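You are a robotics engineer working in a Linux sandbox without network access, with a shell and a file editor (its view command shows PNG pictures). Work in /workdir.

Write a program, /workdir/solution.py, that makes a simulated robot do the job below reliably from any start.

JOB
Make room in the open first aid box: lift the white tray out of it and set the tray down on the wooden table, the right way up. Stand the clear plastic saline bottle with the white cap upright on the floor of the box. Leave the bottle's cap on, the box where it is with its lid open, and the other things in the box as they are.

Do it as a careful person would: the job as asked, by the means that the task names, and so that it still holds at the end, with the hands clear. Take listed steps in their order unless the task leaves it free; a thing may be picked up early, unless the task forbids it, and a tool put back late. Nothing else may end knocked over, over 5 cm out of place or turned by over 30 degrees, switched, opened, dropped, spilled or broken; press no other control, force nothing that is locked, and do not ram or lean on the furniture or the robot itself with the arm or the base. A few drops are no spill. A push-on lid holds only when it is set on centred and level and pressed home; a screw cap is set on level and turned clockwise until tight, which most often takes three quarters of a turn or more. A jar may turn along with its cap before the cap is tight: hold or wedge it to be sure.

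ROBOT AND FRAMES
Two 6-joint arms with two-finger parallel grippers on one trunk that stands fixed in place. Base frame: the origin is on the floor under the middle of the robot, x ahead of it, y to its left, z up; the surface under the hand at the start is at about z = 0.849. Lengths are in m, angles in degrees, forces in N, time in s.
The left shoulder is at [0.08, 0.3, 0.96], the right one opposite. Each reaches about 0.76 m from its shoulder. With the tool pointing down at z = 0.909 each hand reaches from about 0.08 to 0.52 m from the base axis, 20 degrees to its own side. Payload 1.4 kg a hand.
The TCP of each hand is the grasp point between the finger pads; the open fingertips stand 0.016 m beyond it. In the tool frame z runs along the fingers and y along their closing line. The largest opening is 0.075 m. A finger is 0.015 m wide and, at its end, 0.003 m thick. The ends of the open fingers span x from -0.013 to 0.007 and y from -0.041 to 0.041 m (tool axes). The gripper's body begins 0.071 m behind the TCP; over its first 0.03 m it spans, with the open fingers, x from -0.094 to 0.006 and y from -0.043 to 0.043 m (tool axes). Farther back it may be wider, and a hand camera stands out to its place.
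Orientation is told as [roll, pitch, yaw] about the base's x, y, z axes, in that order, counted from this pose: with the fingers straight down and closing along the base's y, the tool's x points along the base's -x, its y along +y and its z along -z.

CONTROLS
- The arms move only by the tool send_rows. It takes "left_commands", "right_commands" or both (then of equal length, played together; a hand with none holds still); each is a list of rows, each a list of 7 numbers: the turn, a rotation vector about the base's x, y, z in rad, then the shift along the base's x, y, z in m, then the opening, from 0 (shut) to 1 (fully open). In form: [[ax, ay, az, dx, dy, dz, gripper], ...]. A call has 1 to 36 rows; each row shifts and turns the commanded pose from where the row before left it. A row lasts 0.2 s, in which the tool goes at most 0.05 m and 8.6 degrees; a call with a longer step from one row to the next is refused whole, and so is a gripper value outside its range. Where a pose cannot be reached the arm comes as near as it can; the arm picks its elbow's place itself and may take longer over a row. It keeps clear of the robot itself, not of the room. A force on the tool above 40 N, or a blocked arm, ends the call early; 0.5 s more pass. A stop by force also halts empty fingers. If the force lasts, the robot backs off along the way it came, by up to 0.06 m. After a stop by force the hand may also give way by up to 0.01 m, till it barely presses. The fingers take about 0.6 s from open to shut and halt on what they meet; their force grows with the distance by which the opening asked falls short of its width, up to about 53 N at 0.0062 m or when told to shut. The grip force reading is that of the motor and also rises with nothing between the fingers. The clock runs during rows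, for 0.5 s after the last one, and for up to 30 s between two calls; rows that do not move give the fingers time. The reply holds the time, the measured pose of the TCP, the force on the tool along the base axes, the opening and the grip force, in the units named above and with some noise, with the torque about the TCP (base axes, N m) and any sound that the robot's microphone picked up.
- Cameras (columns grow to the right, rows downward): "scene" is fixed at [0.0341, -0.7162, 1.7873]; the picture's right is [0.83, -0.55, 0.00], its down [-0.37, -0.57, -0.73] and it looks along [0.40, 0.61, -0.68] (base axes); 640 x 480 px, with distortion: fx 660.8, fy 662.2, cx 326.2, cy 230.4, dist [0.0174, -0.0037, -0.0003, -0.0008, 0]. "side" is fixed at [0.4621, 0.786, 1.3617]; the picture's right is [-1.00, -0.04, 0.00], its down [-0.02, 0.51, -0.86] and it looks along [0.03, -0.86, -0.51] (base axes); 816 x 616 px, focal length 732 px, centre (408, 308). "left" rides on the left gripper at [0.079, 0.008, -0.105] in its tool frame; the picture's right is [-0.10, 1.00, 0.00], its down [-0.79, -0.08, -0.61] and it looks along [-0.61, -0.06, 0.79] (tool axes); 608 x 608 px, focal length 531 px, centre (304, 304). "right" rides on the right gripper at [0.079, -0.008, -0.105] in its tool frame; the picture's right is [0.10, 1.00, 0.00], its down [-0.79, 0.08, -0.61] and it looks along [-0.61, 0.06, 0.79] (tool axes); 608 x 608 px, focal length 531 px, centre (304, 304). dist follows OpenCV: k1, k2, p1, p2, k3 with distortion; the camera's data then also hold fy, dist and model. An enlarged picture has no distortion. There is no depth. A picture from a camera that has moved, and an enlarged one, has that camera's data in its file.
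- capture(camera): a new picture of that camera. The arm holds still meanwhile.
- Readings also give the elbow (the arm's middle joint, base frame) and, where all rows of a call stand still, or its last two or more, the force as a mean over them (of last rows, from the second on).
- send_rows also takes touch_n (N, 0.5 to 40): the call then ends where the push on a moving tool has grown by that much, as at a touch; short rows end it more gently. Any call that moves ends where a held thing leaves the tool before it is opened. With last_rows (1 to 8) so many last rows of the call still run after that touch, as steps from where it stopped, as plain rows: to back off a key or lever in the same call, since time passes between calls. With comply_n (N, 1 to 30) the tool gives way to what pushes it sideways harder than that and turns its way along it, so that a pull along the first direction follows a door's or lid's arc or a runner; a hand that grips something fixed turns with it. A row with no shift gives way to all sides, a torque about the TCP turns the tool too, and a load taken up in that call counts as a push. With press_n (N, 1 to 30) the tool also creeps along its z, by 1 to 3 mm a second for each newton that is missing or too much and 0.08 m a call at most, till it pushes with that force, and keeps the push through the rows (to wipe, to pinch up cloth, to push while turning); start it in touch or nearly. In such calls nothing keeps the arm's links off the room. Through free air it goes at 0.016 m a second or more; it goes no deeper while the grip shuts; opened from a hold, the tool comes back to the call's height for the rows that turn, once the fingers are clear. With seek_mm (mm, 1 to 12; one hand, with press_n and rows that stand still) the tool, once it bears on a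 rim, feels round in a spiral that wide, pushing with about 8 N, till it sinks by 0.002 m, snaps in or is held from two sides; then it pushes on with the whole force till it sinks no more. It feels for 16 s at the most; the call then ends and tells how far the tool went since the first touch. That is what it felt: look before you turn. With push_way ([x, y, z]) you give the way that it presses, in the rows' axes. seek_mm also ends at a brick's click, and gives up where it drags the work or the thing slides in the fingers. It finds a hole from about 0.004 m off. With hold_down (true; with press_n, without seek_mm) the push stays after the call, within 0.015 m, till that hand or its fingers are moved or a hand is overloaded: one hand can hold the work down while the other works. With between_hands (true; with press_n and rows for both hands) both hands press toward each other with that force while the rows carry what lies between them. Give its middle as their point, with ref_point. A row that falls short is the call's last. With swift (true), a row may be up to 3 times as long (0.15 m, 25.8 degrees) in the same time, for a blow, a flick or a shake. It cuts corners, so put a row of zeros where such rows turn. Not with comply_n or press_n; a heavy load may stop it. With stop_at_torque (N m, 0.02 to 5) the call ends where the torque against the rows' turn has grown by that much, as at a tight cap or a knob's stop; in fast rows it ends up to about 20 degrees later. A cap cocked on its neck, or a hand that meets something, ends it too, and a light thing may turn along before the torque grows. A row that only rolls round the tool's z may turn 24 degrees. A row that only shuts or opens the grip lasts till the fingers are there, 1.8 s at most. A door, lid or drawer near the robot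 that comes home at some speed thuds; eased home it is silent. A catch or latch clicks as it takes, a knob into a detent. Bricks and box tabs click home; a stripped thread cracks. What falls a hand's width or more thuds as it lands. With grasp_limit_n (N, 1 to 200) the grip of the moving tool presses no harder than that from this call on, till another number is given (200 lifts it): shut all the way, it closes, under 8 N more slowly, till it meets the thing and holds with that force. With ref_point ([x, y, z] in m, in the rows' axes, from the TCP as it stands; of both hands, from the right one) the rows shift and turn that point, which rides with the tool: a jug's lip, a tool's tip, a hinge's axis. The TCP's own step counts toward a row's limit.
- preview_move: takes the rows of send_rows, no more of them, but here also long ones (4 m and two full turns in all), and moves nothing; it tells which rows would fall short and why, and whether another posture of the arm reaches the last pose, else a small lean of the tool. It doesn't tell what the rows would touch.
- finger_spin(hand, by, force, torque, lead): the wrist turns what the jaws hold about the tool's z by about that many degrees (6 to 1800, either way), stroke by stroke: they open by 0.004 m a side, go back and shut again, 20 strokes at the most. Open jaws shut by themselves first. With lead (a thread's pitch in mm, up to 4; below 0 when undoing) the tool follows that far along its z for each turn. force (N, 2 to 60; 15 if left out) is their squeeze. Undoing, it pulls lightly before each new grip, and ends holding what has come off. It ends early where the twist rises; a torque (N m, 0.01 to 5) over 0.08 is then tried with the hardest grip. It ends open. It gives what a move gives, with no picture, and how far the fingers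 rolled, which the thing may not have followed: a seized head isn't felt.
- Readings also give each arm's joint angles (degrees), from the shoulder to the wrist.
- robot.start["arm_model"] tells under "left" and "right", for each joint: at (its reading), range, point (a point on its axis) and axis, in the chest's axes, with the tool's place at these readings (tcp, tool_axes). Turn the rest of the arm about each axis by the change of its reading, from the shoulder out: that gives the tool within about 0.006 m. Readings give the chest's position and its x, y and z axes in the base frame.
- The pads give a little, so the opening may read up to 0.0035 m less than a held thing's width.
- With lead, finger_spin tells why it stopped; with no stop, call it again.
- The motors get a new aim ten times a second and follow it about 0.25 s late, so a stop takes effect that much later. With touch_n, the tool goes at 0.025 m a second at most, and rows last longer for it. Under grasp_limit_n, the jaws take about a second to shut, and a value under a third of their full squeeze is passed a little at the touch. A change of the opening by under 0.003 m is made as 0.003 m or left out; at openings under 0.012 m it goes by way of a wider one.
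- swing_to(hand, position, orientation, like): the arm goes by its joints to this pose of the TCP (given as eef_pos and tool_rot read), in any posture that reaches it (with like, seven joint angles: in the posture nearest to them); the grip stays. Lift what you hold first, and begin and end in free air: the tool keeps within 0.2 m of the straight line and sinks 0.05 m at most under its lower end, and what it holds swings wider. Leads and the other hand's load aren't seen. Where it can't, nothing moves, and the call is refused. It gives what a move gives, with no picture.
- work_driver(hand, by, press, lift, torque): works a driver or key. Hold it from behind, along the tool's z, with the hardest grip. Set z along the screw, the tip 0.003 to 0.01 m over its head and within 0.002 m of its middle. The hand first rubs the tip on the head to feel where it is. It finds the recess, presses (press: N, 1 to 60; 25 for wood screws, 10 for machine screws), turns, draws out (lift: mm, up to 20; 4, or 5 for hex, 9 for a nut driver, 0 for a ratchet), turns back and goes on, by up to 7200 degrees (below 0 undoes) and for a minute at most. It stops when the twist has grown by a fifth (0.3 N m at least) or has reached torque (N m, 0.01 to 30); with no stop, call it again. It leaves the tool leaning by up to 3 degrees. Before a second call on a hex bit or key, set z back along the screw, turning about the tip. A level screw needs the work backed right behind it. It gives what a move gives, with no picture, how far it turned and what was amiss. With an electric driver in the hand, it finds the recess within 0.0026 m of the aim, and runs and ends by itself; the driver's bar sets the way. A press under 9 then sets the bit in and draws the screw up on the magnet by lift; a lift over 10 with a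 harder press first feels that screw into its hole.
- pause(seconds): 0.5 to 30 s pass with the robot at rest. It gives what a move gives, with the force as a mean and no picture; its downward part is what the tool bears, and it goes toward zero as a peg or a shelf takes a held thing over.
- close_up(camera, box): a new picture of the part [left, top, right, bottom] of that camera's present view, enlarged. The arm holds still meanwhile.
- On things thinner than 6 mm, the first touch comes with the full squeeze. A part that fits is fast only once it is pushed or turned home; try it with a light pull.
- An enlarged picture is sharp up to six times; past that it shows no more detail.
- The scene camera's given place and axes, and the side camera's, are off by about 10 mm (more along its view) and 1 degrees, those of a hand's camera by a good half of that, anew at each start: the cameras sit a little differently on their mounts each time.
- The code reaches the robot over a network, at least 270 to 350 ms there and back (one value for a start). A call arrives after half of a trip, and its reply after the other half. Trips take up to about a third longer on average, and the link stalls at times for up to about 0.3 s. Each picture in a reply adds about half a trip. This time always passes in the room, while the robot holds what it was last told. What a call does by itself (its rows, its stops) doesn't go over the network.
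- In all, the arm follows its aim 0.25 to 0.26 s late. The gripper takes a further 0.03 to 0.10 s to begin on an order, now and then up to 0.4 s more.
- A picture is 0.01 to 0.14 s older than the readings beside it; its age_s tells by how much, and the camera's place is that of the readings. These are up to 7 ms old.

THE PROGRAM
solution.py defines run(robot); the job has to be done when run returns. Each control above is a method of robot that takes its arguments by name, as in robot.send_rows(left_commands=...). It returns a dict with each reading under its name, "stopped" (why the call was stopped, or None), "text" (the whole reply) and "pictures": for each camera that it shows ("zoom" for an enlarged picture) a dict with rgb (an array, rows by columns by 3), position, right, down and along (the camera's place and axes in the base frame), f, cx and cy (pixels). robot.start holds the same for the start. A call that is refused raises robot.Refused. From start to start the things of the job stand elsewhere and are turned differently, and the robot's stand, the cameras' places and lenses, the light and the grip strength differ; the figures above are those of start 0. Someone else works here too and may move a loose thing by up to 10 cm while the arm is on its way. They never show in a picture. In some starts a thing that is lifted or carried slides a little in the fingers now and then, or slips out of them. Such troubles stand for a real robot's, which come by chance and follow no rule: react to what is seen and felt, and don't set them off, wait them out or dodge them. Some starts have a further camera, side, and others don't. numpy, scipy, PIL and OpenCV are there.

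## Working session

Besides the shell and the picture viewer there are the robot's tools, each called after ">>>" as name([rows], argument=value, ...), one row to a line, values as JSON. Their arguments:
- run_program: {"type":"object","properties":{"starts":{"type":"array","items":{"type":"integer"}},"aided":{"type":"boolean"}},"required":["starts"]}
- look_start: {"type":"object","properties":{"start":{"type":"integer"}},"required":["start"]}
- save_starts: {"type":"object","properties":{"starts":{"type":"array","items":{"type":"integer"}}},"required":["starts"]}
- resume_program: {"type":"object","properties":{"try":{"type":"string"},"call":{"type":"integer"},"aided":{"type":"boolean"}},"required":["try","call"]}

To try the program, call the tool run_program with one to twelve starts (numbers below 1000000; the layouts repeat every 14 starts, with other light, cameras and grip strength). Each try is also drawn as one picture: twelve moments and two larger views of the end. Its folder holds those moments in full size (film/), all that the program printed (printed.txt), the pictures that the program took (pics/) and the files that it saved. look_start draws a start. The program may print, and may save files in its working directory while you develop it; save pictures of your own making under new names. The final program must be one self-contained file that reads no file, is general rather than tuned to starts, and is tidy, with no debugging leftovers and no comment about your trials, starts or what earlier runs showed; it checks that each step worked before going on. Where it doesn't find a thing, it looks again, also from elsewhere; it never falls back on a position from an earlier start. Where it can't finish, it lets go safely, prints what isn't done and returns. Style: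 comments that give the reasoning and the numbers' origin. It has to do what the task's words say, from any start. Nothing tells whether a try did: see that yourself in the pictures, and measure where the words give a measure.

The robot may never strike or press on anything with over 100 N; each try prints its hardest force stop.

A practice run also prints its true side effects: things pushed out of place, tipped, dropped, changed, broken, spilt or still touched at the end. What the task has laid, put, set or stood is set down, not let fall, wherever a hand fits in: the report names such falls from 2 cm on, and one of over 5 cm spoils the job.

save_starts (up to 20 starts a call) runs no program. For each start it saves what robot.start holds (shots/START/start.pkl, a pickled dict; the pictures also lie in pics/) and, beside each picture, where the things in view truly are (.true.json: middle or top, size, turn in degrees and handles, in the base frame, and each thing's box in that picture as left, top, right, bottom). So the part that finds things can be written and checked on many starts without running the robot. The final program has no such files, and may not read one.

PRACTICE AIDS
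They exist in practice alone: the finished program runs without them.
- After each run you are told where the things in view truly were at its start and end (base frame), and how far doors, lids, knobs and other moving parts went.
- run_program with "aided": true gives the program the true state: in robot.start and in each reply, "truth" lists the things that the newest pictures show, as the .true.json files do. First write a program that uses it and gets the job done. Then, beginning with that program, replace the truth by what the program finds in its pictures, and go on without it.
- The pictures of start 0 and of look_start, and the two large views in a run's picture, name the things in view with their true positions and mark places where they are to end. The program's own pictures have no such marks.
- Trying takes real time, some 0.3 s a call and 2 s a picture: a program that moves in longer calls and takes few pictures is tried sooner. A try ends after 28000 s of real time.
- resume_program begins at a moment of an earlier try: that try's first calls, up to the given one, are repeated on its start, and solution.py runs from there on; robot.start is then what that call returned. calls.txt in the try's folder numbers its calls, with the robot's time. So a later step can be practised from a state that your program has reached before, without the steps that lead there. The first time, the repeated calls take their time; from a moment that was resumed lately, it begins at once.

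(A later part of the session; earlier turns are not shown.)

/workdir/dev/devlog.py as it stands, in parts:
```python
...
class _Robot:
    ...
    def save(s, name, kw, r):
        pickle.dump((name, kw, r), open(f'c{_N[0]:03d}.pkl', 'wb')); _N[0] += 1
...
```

```bash
cd /workdir && cat dev/src/70_body.py; sed -n 95,198p dev/src/60_space.py; cat dev/devlog.py | head -120
```

```text
# ----------------------------------------------------------------------------
# Moving and taking pictures.
# ----------------------------------------------------------------------------

class Body:
    PARK = np.array([0.0, -50, 120, 55, 90, 0])  # folded back, high and off the table
    # From the readings: the degrees by which each joint trails its aim because of friction,
    # the degrees by which it yields to a newton metre, and the things' weights in N.
    FRICTION = np.array([0.15, 0.6, 0.5, 0.4, 0.2, 0.2])
    YIELD = np.array([0.7, 0.7, 0.9, 5, 5, 5])
    WEIGHT = {None: 0, "tray": 0.4, "bottle": 1.8}
    TRIM = np.repeat([0.05, 0.015], 3)  # at most, in rad and m: a blocked arm must not push on
    # Squeezes in N. The firm one is over ten times the bottle's weight, and far from the 53 N
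    # at hand. The light one bears the bottle too, but lets it turn between the pads.
    FIRM, LIGHT = 22, 6

    def __init__(self, robot, world, space):
        self.robot, self.world, self.space = robot, world, space
        # Rows count from the commanded pose, so that is kept here.
        self.command = {hand: arm.tool(arm.read_joints(robot.start))
                        for hand, arm in world.arms.items()}
        # The command leads the joints for friction and for the weight borne. What the tool
        # still misses by is learnt as a trim.
        self.drag, self.trim = ({hand: np.zeros(6) for hand in HANDS} for _ in range(2))
        self.borne = {hand: 0 for hand in HANDS}
        self.gap = {hand: FULL_GAP for hand in HANDS}
        self.squeeze = {hand: self.FIRM for hand in HANDS}
        self.fixed_cameras = sorted(set(robot.start["pictures"]) - set(HANDS))

    def command_for(self, hand, joints):
        """The pose to command so that the joints come to read these angles."""
        arm = self.world.arms[hand]
        lead = self.drag[hand] - self.YIELD * self.borne[hand] * arm.levers(joints)
        return stepped(arm.tool(joints + lead), self.trim[hand])

    def anchor(self, hand):
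        """Work out the commanded pose afresh, from where the arm rests."""
        arm, reading = self.world.arms[hand], self.world.reading
        if arm.read_squeeze(reading) < self.LIGHT / 3:  # whatever it bore has gone
            self.borne[hand] = 0
        self.trim[hand] = np.zeros(6)
        self.command[hand] = self.command_for(hand, arm.read_joints(reading))

    def play(self, hand, commands, **options):
        """Send one row for each commanded pose."""
        for first in range(0, len(commands), 36):
            poses = [self.command[hand], *commands[first:first + 36]]
            rows = [[*step_between(a, b).tolist(), float(self.gap[hand] / FULL_GAP)]
                    for a, b in zip(poses, poses[1:])]
            try:
                reply = self.robot.send_rows(**{f"{hand}_commands": rows}, **options)
            except self.robot.Refused as refusal:
                raise Trouble(f"a move was refused: {refusal}") from refusal
            self.world.follow(reply)
            self.command[hand] = poses[-1]
            if reply["stopped"] or "out of reach" in reply["text"]:
                self.anchor(hand)  # the robot now counts on from where the arm has got to
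                raise Trouble(reply["stopped"] or f"the {hand} arm fell short")

    def trace(self, hand, postures, pace, touching=False):
        """Pass through true postures, easing in and out, at about pace metres a row.

        With touching, the load is expected to come to rest on something on the way.
        """
        arm, errors = self.world.arms[hand], self.world.joint_errors(hand)
        path = np.vstack([np.linspace(a, b, int(np.abs(a - b).max()) + 2)
                          for a, b in zip(postures, postures[1:])])
        poses = [arm.tool(joints) for joints in path]
        steps = np.array([step_between(a, b) for a, b in zip(poses, poses[1:])])
        # A row may go 0.05 m or 0.15 rad, so a radian counts as a third of a metre.
        run = np.r_[0, np.cumsum(np.maximum(norm(steps[:, :3], axis=1) / 3,
                                            norm(steps[:, 3:], axis=1)) + 1e-9)]
        times = np.linspace(0, 1, int(run[-1] / pace) + 3)
        eased = run[-1] * times ** 2 * (3 - 2 * times)
        path = np.stack([np.interp(eased, run, angles) for angles in path.T], 1) - errors
        weight, commands = 0 if touching else self.WEIGHT[self.world.load(hand)], []
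        for before, joints in zip(path, path[1:]):
            self.drag[hand] = np.clip(self.drag[hand] + 0.7 * (joints - before),
                                      -self.FRICTION, self.FRICTION)
            self.borne[hand] += np.clip(weight - self.borne[hand], -0.3, 0.3)
            commands.append(self.command_for(hand, joints))
        self.play(hand, commands + commands[-1:])
        miss = step_between(self.world.frame(hand), poses[-1])
        if norm(miss[3:]) > 0.03:  # friction and a load account for a centimetre or so
            raise Trouble(f"something is in the {hand} hand's way")
        if not touching:  # part of a miss is chance, so only part of it is learnt
            self.trim[hand] = np.clip(self.trim[hand] + 0.7 * miss, -self.TRIM, self.TRIM)

    def straight(self, hand, tool, pace, touching=False):
        """Take the tool toward a true pose in a straight line. Returns the step that is left."""
        start = self.world.frame(hand)
        step = step_between(start, tool)
        vias = [self.world.arms[hand].joints(stepped(start, step * k / 8), -3) for k in range(1, 8)]
        self.trace(hand, [self.world.joints(hand), *(via for via in vias if via is not None),
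                          self.posture(hand, tool)], pace, touching)
        return step_between(self.world.frame(hand), tool)

    def posture(self, hand, tool):
        joints = self.world.arms[hand].joints(tool, spare=-3)
        if joints is None:
            raise Trouble(f"the {hand} arm can't reach")
        return joints

    def move(self, hand, tool, within=0.015, pace=0.008):
        """A straight move, repeated till friction leaves the tool within that distance."""
        trim, rest = self.trim[hand], step_between(self.world.frame(hand), tool)
        for _ in range(4):
            if norm(rest[3:]) + 0.1 * norm(rest[:3]) < within:  # a load is about 0.1 m long
                return
            asked, rest = rest[3:], self.straight(hand, tool, pace)
            if norm(asked - rest[3:]) < 0.4 * (norm(asked) - 0.012):  # it has hardly moved
                self.trim[hand] = trim
                raise Trouble(f"something is in the {hand} hand's way")

    def travel(self, hand, joints):
        self.trace(hand, self.space.route(hand, joints), 0.016 if self.world.load(hand) else 0.028)

    def is_parked(self, hand):
        return norm(self.world.joints(hand) - self.PARK) < 8

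    def park(self, hand):
        if not self.is_parked(hand):
            self.travel(hand, self.PARK)
            self.anchor(hand)  # here it surely touches nothing

    def park_free_hands(self):
        for hand in HANDS:
            if not self.world.load(hand):
                self.park(hand)

    def rise(self, hand):
        """Go straight up till the hand is higher than the bottle, wherever that stands."""
        path = self.space.way_up(hand, self.world.joints(hand), 0.2)
        lowest = [np.min(balls[:, 2] - balls[:, 3])
                  for balls in (self.space.bulk(hand, joints) for joints in path)]
        enough = self.world.frame("table")[2, 3] + BOTTLE_HEIGHT + self.space.MARGIN
        last = np.argmax(np.minimum(lowest, enough))
        if last:
            self.trace(hand, path[:last + 1], 0.012)

    def fingers(self, hand, gap, squeeze=None):
        """Open or shut the fingers, and wait for them. The squeeze stays unless one is given."""
        self.gap[hand], self.squeeze[hand] = min(gap, FULL_GAP), squeeze or self.squeeze[hand]
        self.play(hand, [self.command[hand]] * 4, grasp_limit_n=self.squeeze[hand])

    def picture(self, camera, middle=None, radius=None):
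        """A camera's picture; a fixed one's is enlarged round a ball, if that is given."""
        if radius and camera not in HANDS:
            lens = self.robot.start["pictures"][camera]
            *across, depth = carry(inv(self.world.frame(f"{camera} camera")), middle)
            scale, size = lens["f"] / depth, np.array(np.shape(lens["rgb"])[1::-1])
            # Threefold at most: beyond that, rounded white edges blur over too many pixels.
            half = size / 2 * np.clip(2 * scale * radius / size[1], 1 / 3, 1)
            centre = np.clip(scale * np.array(across) + (lens["cx"], lens["cy"]), half, size - half)
            if half[0] < 0.45 * size[0]:
                box = np.r_[centre - half, centre + half].astype(int).tolist()
                reply = self.robot.close_up(camera=camera, box=box)
                return Picture(camera, reply["pictures"]["zoom"])
        return Picture(camera, self.robot.capture(camera=camera)["pictures"][camera])


                     np.hypot(np.maximum(self.table.room_at(local), 0),
                              np.maximum(local[..., 2] - self.CLUTTER, 0))]
        return np.minimum(np.min(distances, axis=0), self.things_distance(points, but))

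    def things_distance(self, points, but=()):
        distances = [np.ones(points.shape[:-1])]
        for name in set(self.world.things()) - set(but):
            local = carry(inv(self.world.frame(name)), points)
            distances.append(SHAPES[name].distance(local))
            if name == "box":
                distances.append(Box.fittings_distance(local))
        return np.min(distances, axis=0)

    def bulk(self, hand, joints, gap=None, but=()):
        """Balls that cover an arm, and its load unless that is named in but."""
        world, arm, load = self.world, self.world.arms[hand], self.world.load(hand)
        balls = arm.balls(joints, arm.read_gap(world.reading) if gap is None else gap)
        if load is None:
            return balls
        if load in but:  # where there is room for it, there is for the fingertips
            return balls[norm(balls[:, :3] - arm.tool(joints)[:3, 3], axis=1) > 0.025]
        carried = carry_balls(arm.tool(joints) @ world.grip(load), LOAD_BALLS[load])
        return np.vstack([balls, carried])

    def clearance(self, hand, path, gap=None, but=()):
        """The least room round an arm and its load over some postures.

        The things named in but count neither as obstacles nor as a load.
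        """
        world, load = self.world, self.world.load(hand)
        balls = np.vstack([self.bulk(hand, joints, gap, but) for joints in path])
        other = world.arm_balls(other_hand(hand))
        distances = np.minimum(self.distance(balls[:, :3], (*but, load)),
                               (cdist(balls[:, :3], other[:, :3]) - other[:, 3]).min(1))
        return np.min(distances - balls[:, 3])

    def way_up(self, hand, joints, height):
        """Postures a centimetre apart, straight up from this one, leaning where reach demands."""
        arm, path = self.world.arms[hand], [joints]
        axis = np.cross(arm.tool(joints)[:3, 3] - arm.base, UP)
        steps = [np.r_[np.radians(lean) * axis / norm(axis), 0.01 * UP] for lean in (0, 2, 4, 6)]
        for _ in range(round(height / 0.01)):
            higher = [arm.joints(stepped(arm.tool(path[-1]), step), -2) for step in steps]
            path += [joints for joints in higher if joints is not None][:1]
        return path

    def route(self, hand, goal):
        """Postures to pass on the way to a goal: directly, or round what stands between."""
        arm, load = self.world.arms[hand], self.world.load(hand)
        start, goal = tuple(self.world.joints(hand)), tuple(goal)

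        @cache
        def room(a, b):
            steps = int(np.abs(np.subtract(a, b)).max() / 2.5) + 2
            return self.clearance(hand, np.linspace(a, b, steps))

        def exits(end):
            # Shoulder back and elbow in; the wrist undoes that, so a load stays level.
            vias = [np.clip(np.add(end, (swing, lift, bend, -lift - bend, 0, 0)), *arm.limits.T)
                    for swing, lift, bend in product((0, -9, 9), (0, -10, -22, -38, -55),
                                                     (-12, 0, 12, 28, 45)) if lift + bend < 10]
            return [end, *map(tuple, vias + self.way_up(hand, np.array(end), 0.12)[4::4])]

        @cache
        def ahead(joints):
            return (arm.tool(np.array(joints)) @ self.world.grip(load))[0, 3] if load else 0

        def length(route):
            # A load belongs over the table, and the table's edge is toward the robot: each
            # millimetre that a load is drawn back counts as a degree of way.
            back = min(ahead(start), ahead(goal)) - min(map(ahead, route))
            return norm(np.diff(route, axis=0), axis=1).sum() + len(set(route)) + back / MM

        routes = sorted(product([start], exits(start), exits(goal), [goal]), key=length)
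        for margin, route in product((self.MARGIN, 0.6 * self.MARGIN), routes):
            # Near an end that is itself tight, it is enough not to get any tighter.
            first, last = (min(margin, room(end, end) - 2 * MM) for end in (start, goal))
            middle = min(first if route[1] is start else margin,
                         last if route[2] is goal else margin)
            if (room(*route[:2]) >= first and room(*route[2:]) >= last
                    and room(*route[1:3]) >= max(middle, 0.7 * margin)):
                return np.array(route)
        raise Trouble(f"the {hand} arm has no free way")

    def viewpoint(self, hand, target, distance, eye=UP):
        """A posture whose camera sees the target, as nearly as it can from that side."""
        arm = self.world.arms[hand]
        mount = inv(self.world.frame(f"{hand} camera")) @ self.world.frame(hand)
        # The fingers fill the picture's lower half, so the target goes 13 degrees higher.
        mount = pose(turn("x", -13)) @ mount
        postures = []
        for slope, bearing, roll in product(range(0, 61, 6), range(-90, 91, 15),
                                            range(-90, 91, 15)):
            axes = turn("z", bearing) @ turn("y", -slope) @ TOOL_DOWN @ turn("z", 90 + roll)
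            joints = arm.joints(pose(axes, target - distance * axes[:, 2]) @ mount, spare=3)
            if joints is not None:
                awkward = norm(joints[4:] - (90, 0)) / 600
                postures.append((norm(axes[:, 2] + eye / norm(eye)) + awkward, joints))
        for _, joints in sorted(postures, key=lambda posture: posture[0]):
            if self.clearance(hand, [joints]) > self.MARGIN + 0.01:
                return joints
        return None




# ---- development logging (not part of the final program)
import pickle, time, traceback, sys, zlib
np.set_printoptions(precision=1, suppress=True, linewidth=200)
_LOG = open('log.txt', 'w'); _N = [0]; _JOB = []; _TRUTH = {}
def _log(*a):
    print(*a, file=_LOG, flush=True)
def _f6(s): return np.r_[np.degrees(s[:3]), s[3:] * 1e3]
class _Robot:
    def __init__(s, robot):
        s.r = robot; s.start = robot.start; s.Refused = robot.Refused
        if NOSIDE: s.start = dict(s.start, pictures={k: v for k, v in s.start['pictures'].items() if k != 'side'})
        s.save('start', {}, s.start)
    def save(s, name, kw, r):
        pickle.dump((name, kw, r), open(f'c{_N[0]:03d}.pkl', 'wb')); _N[0] += 1
    def __getattr__(s, name):
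        def f(**kw):
            r = getattr(s.r, name)(**kw); s.save(name, kw, r)
            who = '<'.join(fr.name for fr in traceback.extract_stack()[::-1][1:6] if fr.name not in ('play', '_trace', 'trace', '<listcomp>', '_picture', 'picture'))
            o = f'[{_N[0]-1}] {name} {who} '
            if name == 'send_rows':
                h = 'left' if 'left_commands' in kw else 'right'
                o += f"{h} n={len(kw[h+'_commands'])} t={r['time']} F={r[h+'_wrist_force']} gap={r[h+'_finger_gap']} gf={r[h+'_gripper_force']} " + (f"STOP {r['stopped']}" if r['stopped'] else '')
                o += ' '.join(l for l in r['text'].split('\n') if 'out of' in l or 'hear' in l or 'short' in l)
            else: o += str(kw.get('camera', ''))
            _log(o); return r
        return f
def _wrap(cls, name):
    def deco(f):
        old = getattr(cls, name)
        def g(*a, **k): return f(old, *a, **k)
        g.__code__ = g.__code__.replace(co_name='play'); setattr(cls, name, g)
    return deco
@_wrap(Body, 'trace')
def _trace(old, s, hand, postures, pace, *aa, **k):
    r = old(s, hand, postures, pace, *aa, **k); a = s.world.arms[hand]
    _log('     miss', _f6(step_between(a.tool(postures[-1]), s.world.frame(hand))), 'q', s.world.joints(hand).round(), 'trim', _f6(s.trim[hand]), 'at', s.world.frame(hand)[:3, 3] * 1e3)
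    return r
@_wrap(Body, 'picture')
def _picture(old, s, *a, **k):
    p = old(s, *a, **k); p.n = _N[0] - 1; return p
@_wrap(Picture, 'halved')
def _halved(old, s):
    p = old(s); p.n = getattr(s, 'n', None); return p
_FIT = [None]; _Q = []; _S = []
@_wrap(World, 'fit')
def _fit(old, s, *a, **k):
    _FIT[0] = old(s, *a, **k); _Q.append(_FIT[0][0] if _FIT[0] else 0); return _FIT[0]
def _snap(s): return dict(slots=dict(s.slots), links=dict(s.links), state=s.state.copy(), covariance=s.covariance.copy(), reading={k: v for k, v in s.reading.items() if k != 'pictures'})
@_wrap(World, 'weigh')
def _sight(old, s, picture, name, *a, **k):
    _FIT[0] = None; t = time.process_time(); b = _snap(s); cam = picture.camera + ' camera'; A = inv(s.frame(cam)) @ s.frame(name); W = s.frame(name)
    r = old(s, picture, name, *a, **k); B = inv(s.frame(cam)) @ s.frame(name); T = s.frame(name)
    if not r: return r
    _S.append((getattr(picture, 'n', None), picture.camera, name, r > 0, b, _snap(s), _FIT[0] and _FIT[0][0]))
    _log(f'   sight#{len(_S)-1} {picture.camera} {name}@{s.links[name][0]} {r:+.2f} q={_FIT[0][0] if _FIT[0] else -1:.2f} rel', _f6(untwist(inv(A) @ B)), 'now', T[:3, 3] * 1e3, f'yaw {heading(T[:,0]):.1f} tilt {tilt_of(T):.1f}' + (f' tcp {inv(s.grip(name))[:3,3]*1e3} lean {lean_of(s.grip(name)):.0f}' if s.parent(name) in HANDS else ''))
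    return r
@_wrap(World, 'adopt')
def _adopt(old, s, name, guesses, pictures, *a, **k):
    t = time.process_time(); del _Q[:]; _log('   adopt...'); r = old(s, name, guesses, pictures, *a, **k); _log(f'   adopt {[p.camera for p in pictures]} {name} {r}', [round(float(q), 2) for q in sorted(_Q)[::-1][:6]], f'{time.process_time()-t:.1f}s', r and (s.parent(name), s.frame(name)[:3, 3] * 1e3, round(tilt_of(s.frame(name))))); return r
@_wrap(Planner, 'plan')
def _plan(old, s, name, places, *a, **k):
    t = time.process_time(); r = old(s, name, places, *a, **k)
    _log(f'PLAN {name} places={len(places)}', r and (r.hand, round(lean_of(r.grip)), inv(r.grip)[:3, 3] * 1e3, r.place.parent, r.place.frame[:3, 3] * 1e3, round(heading(r.place.frame[:, 0])), round(r.place.hover, 3)), f'{time.process_time()-t:.1f}s', 'errors', s.world.joint_errors('left'), s.world.joint_errors('right'))
    pickle.dump((s.space.table.bare, s.space.floor.bare, _snap(s.world), r and (r.hand, r.grip, tuple(r.place))), open(f'plan{_N[0]:03d}_{name}.pkl', 'wb'))
    return r
@_wrap(Space, 'route')
def _route(old, s, hand, goal):
    t = time.process_time(); r = old(s, hand, goal); _log('   route', (r[1] - r[0])[1:3], (r[2] - r[3])[1:3], f'{time.process_time()-t:.1f}s'); return r
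@_wrap(Job, 'pick')
def _pick(old, s):
    # practice only: a wrong belief stands for a thing that someone has moved
    if s.plan.name == 'bottle' and 'moved' in INJECT:
        INJECT.remove('moved'); w = s.world; rng = np.random.default_rng(int(w.reading['time'] * 10)); p, N = w.links['bottle']
        for _ in range(40):
            a = rng.uniform(0, 6.28); v = np.r_[np.cos(a), np.sin(a), 0] * rng.uniform(0.02, 0.1); w.links['bottle'] = (p, shifted(N, v))
            if s.space.things_distance(w.middle('bottle')[None], ['bottle'])[0] < 0.04: continue
            plan = s.planner.plan('bottle', [s.plan.place])
            if plan: s.plan = plan; print('injected wrong belief', v * 1e3); break
        else: w.links['bottle'] = (p, N)
    old(s)
    # practice only: let the load go once, to exercise the recovery
    if s.plan.name in INJECT:
        INJECT.remove(s.plan.name); h = s.plan.hand; rng = np.random.default_rng(int(s.world.reading['time'] * 10)); b = s.body
        a = rng.uniform(0, 6.28); v = np.r_[np.cos(a), np.sin(a), 0.3] * rng.uniform(0.002, 0.008)
        if s.plan.name == 'bottle':
            w = s.world; v = 0 * v; T = w.frame(h)
            for _ in range(60):
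                a = rng.uniform(1.5, 4.8); G = shifted(hinge((-np.sin(a), np.cos(a), 0), T[:3, 3], -32) @ T, -UP * 0.055)
                if w.arms[h].joints(G, 3) is not None and s.space.clearance(h, [w.arms[h].joints(G)], but=['bottle']) > 0.01: break
            with suppress(Trouble): b.straight(h, G, 0.008)
        b.gap[h] = s.world.arms[h].read_gap(s.world.reading) + 0.014
        with suppress(Trouble): b.play(h, [shifted(b.command[h], v * k) for k in range(1, 5)])
        with suppress(Trouble): b.fingers(h, 0)
        print('injected drop of', s.plan.name)
_print = print
def print(*a, **k):
    _print(*a, **k)
    if 'file' not in k: _print('PRINT', *a, file=_LOG, flush=True)
_run = run
def run(robot):
    t = time.time()
    try: _run(_Robot(robot))
    except Exception: print(traceback.format_exc()[-900:])
    pickle.dump(_S, open('sights.pkl', 'wb'))
    print(f'calls {_N[0]} real {time.time()-t:.0f}s cpu {time.process_time():.0f}s')
```

```bash
cd /workdir/runs && python -c "
from PIL import Image, ImageDraw
import glob
W,H=480,360
im=Image.new('RGB',(W*4,H*3))
for i,s in enumerate(range(79,91)):
    p=Image.open(sorted(glob.glob(f'022_start{s}/film/*.png'))[-1]).convert('RGB').resize((W,H)); ImageDraw.Draw(p).text((4,4),str(s),fill=(255,255,0)); im.paste(p,(W*(i%4),H*(i//4)))
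im.save('/tmp/ends.png')
"; cmp 022_start90/solution.py ../solution.py && echo same; grep -n -i -E "start [0-9]|trial|earlier run|practice|tried" ../solution.py
```

```text
same
```

View /tmp/ends.png

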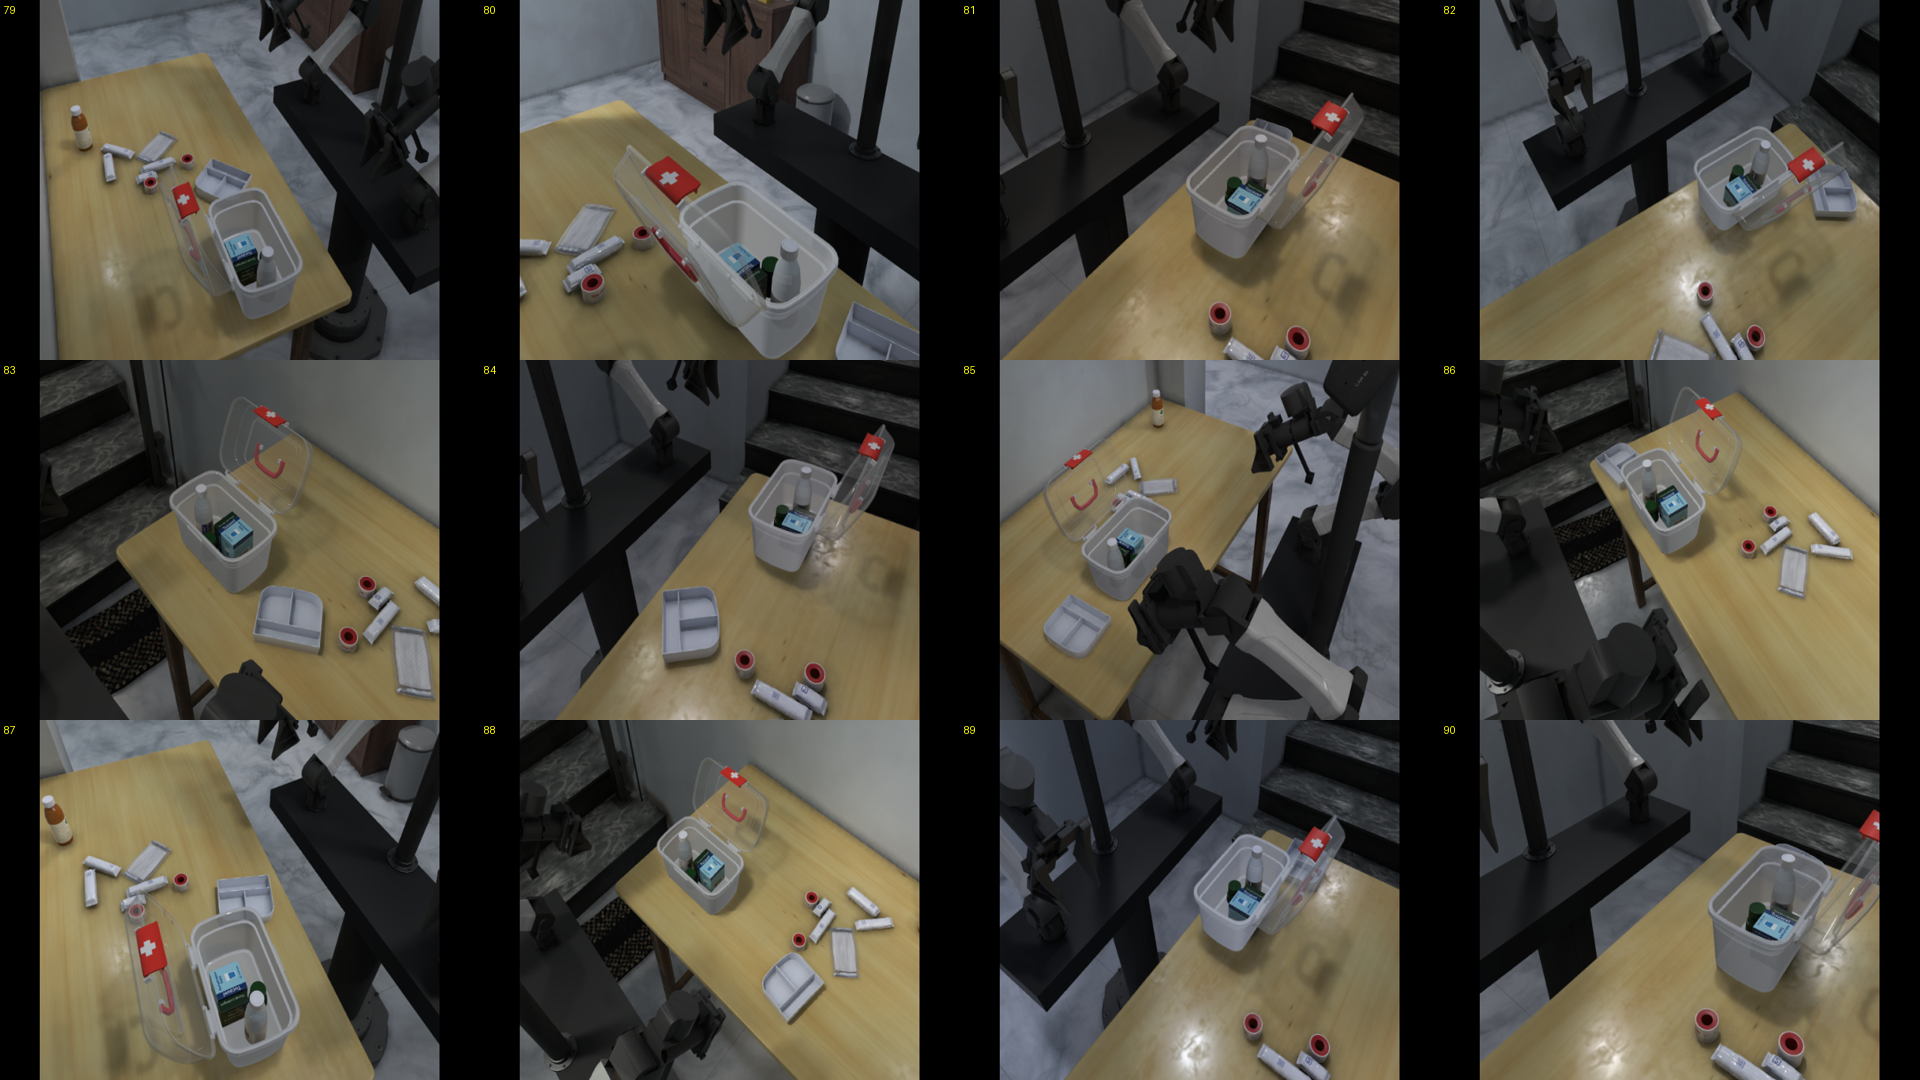

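View /workdir/runs/022_start83/film.png

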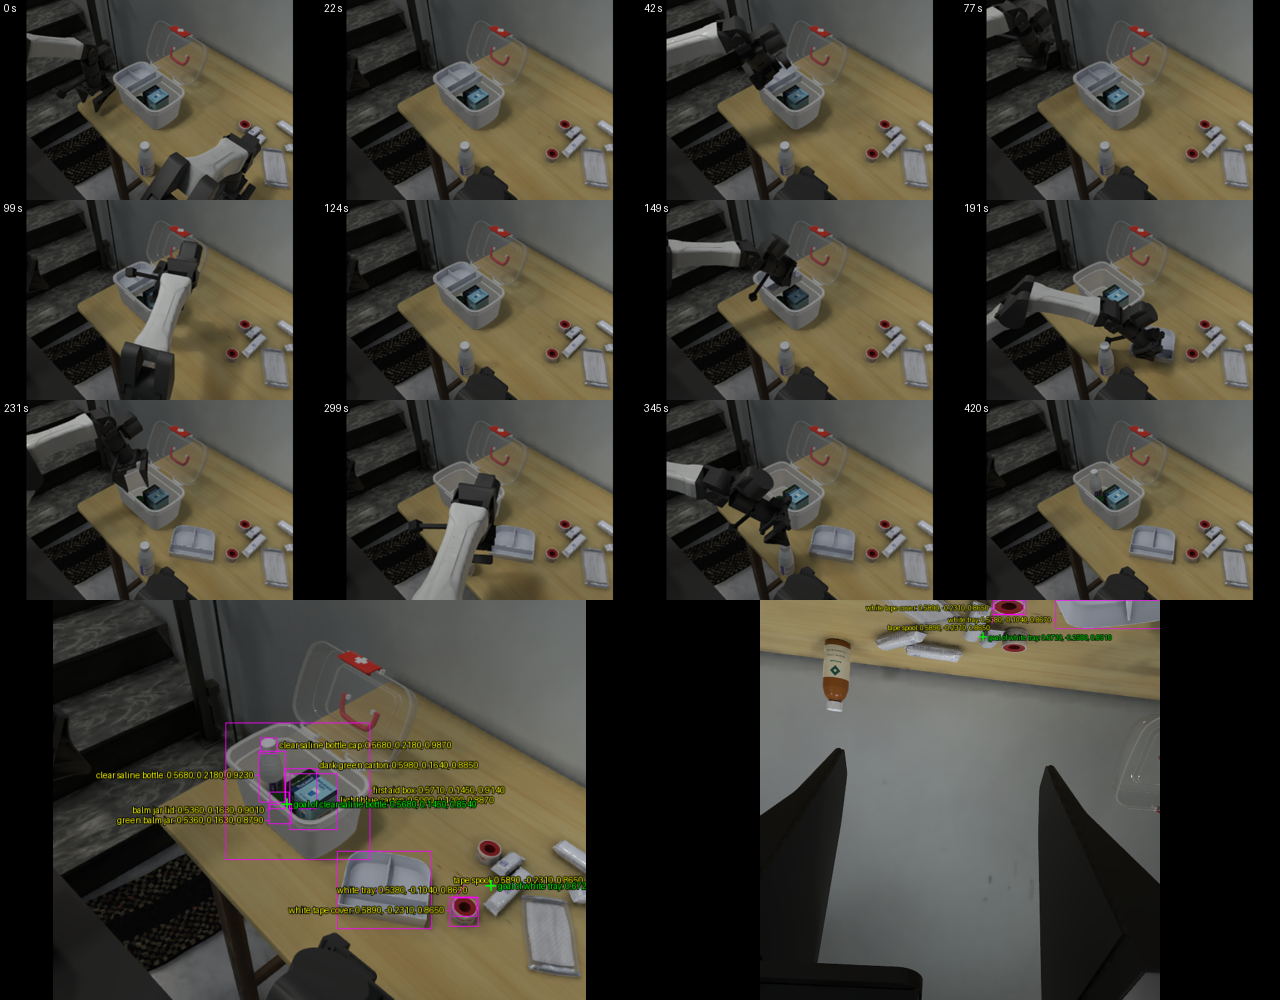

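```bash
cd /workdir/runs && python -c "
from PIL import Image, ImageDraw
import glob,os
W=240
im=Image.new('RGB',(W*8,W*6))
for r,s in enumerate((81,89,90)):
    fs=sorted(glob.glob(f'022_start{s}/pics/*.png'))
    hand=[f for f in fs if 'left' in f or 'right' in f]
    sel=[f for f in hand if int(os.path.basename(f)[:3])>88][:8]+fs[-8:]
    for i,f in enumerate(sel):
        p=Image.open(f).convert('RGB'); p.thumbnail((W,W)); ImageDraw.Draw(p).text((4,4),f'{s} '+os.path.basename(f),fill=(255,255,0)); im.paste(p,(W*(i%8),W*(2*r+i//8)))
im.save('/tmp/c.png')
"
```

```text
(no output)
```

View /tmp/c.png

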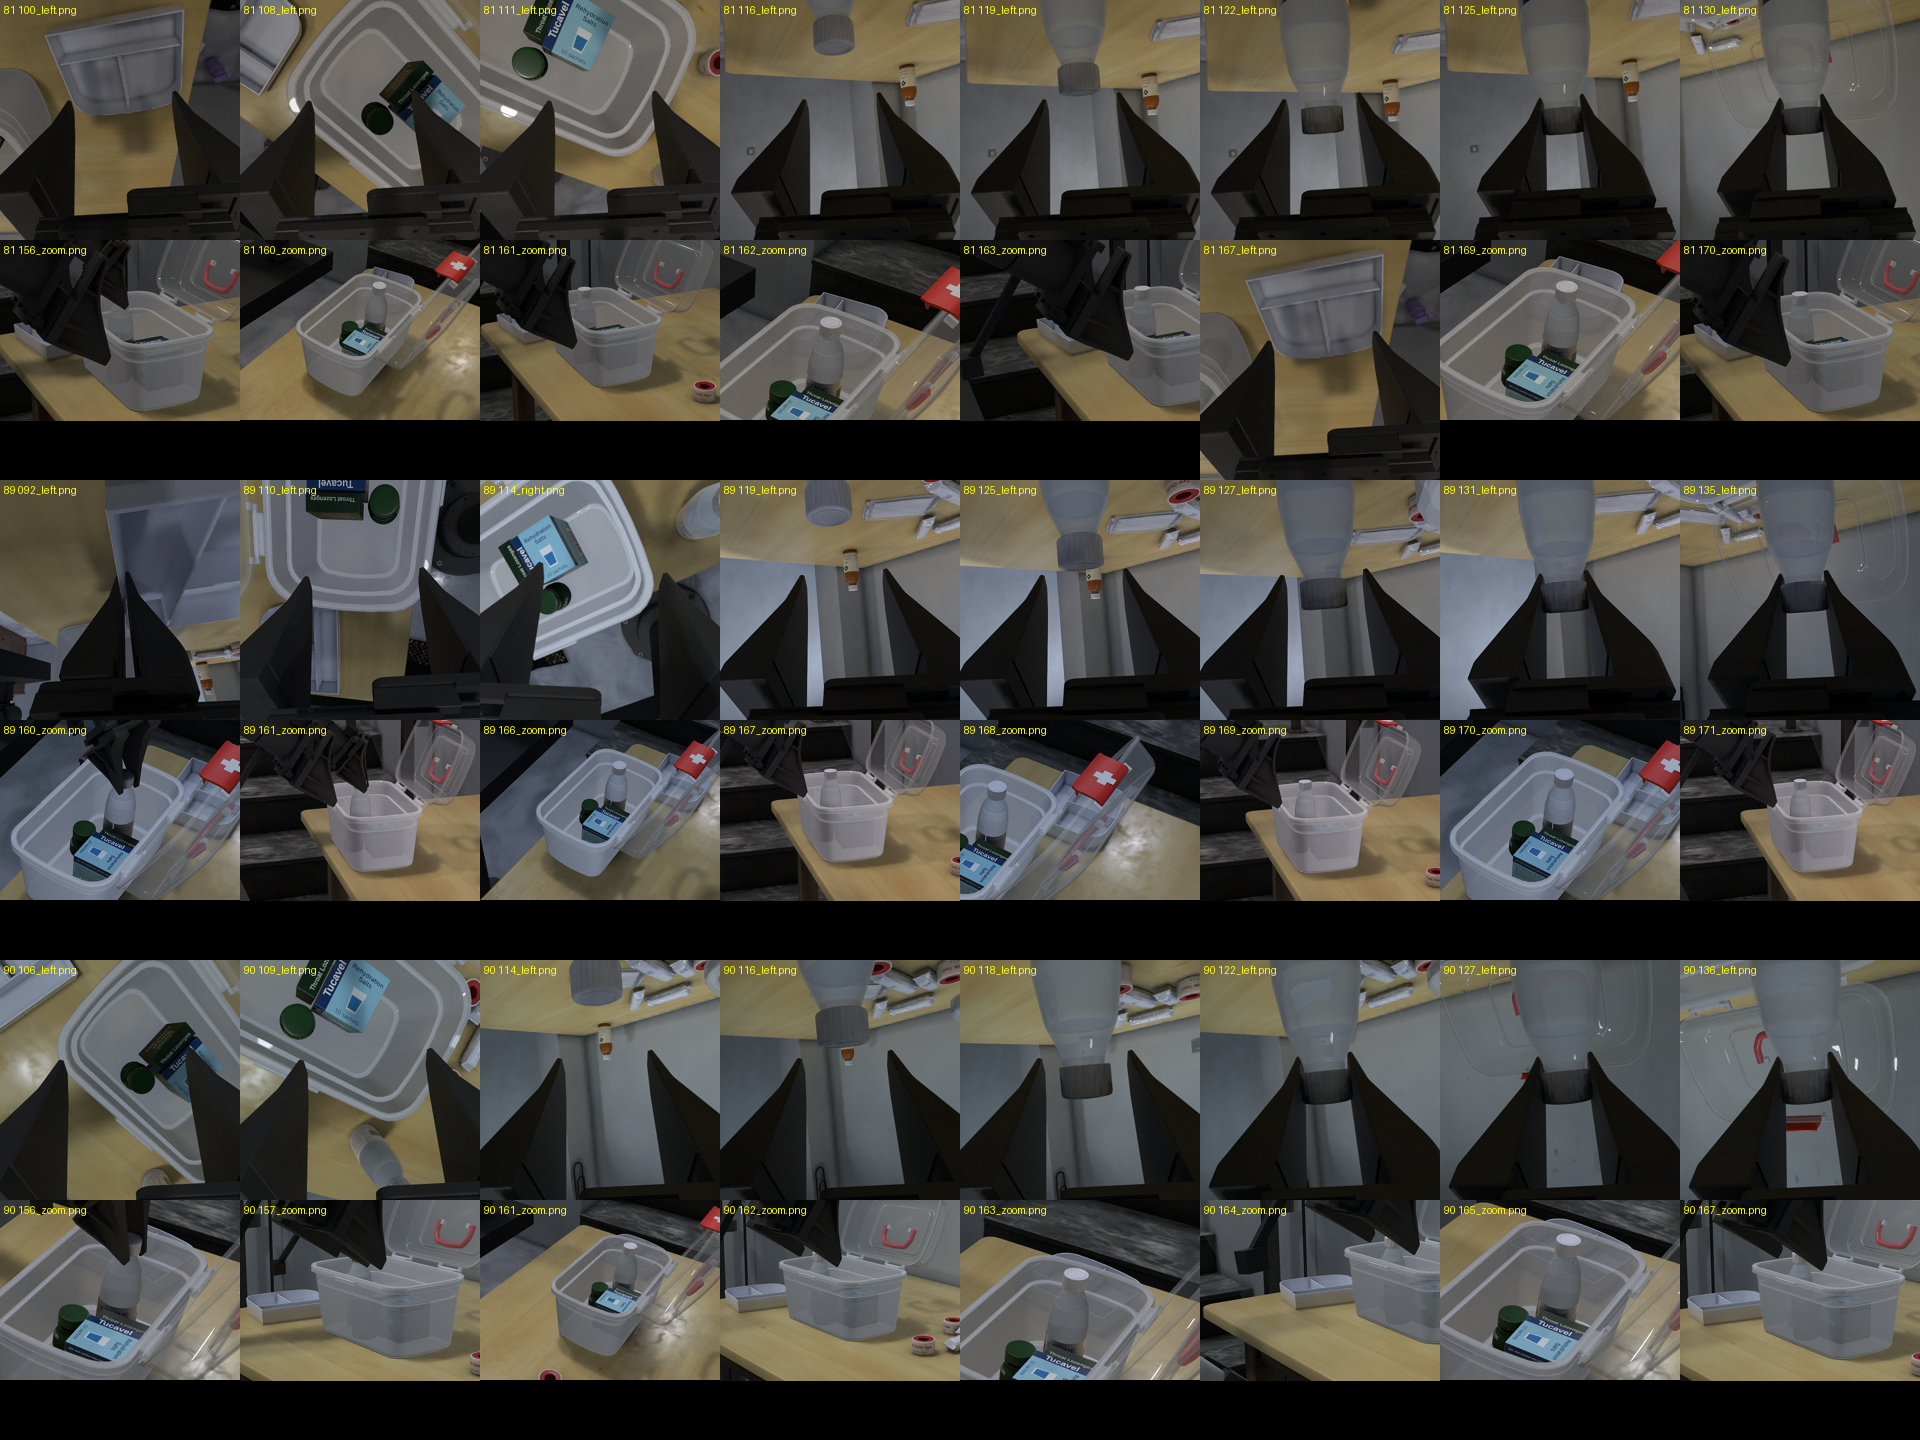

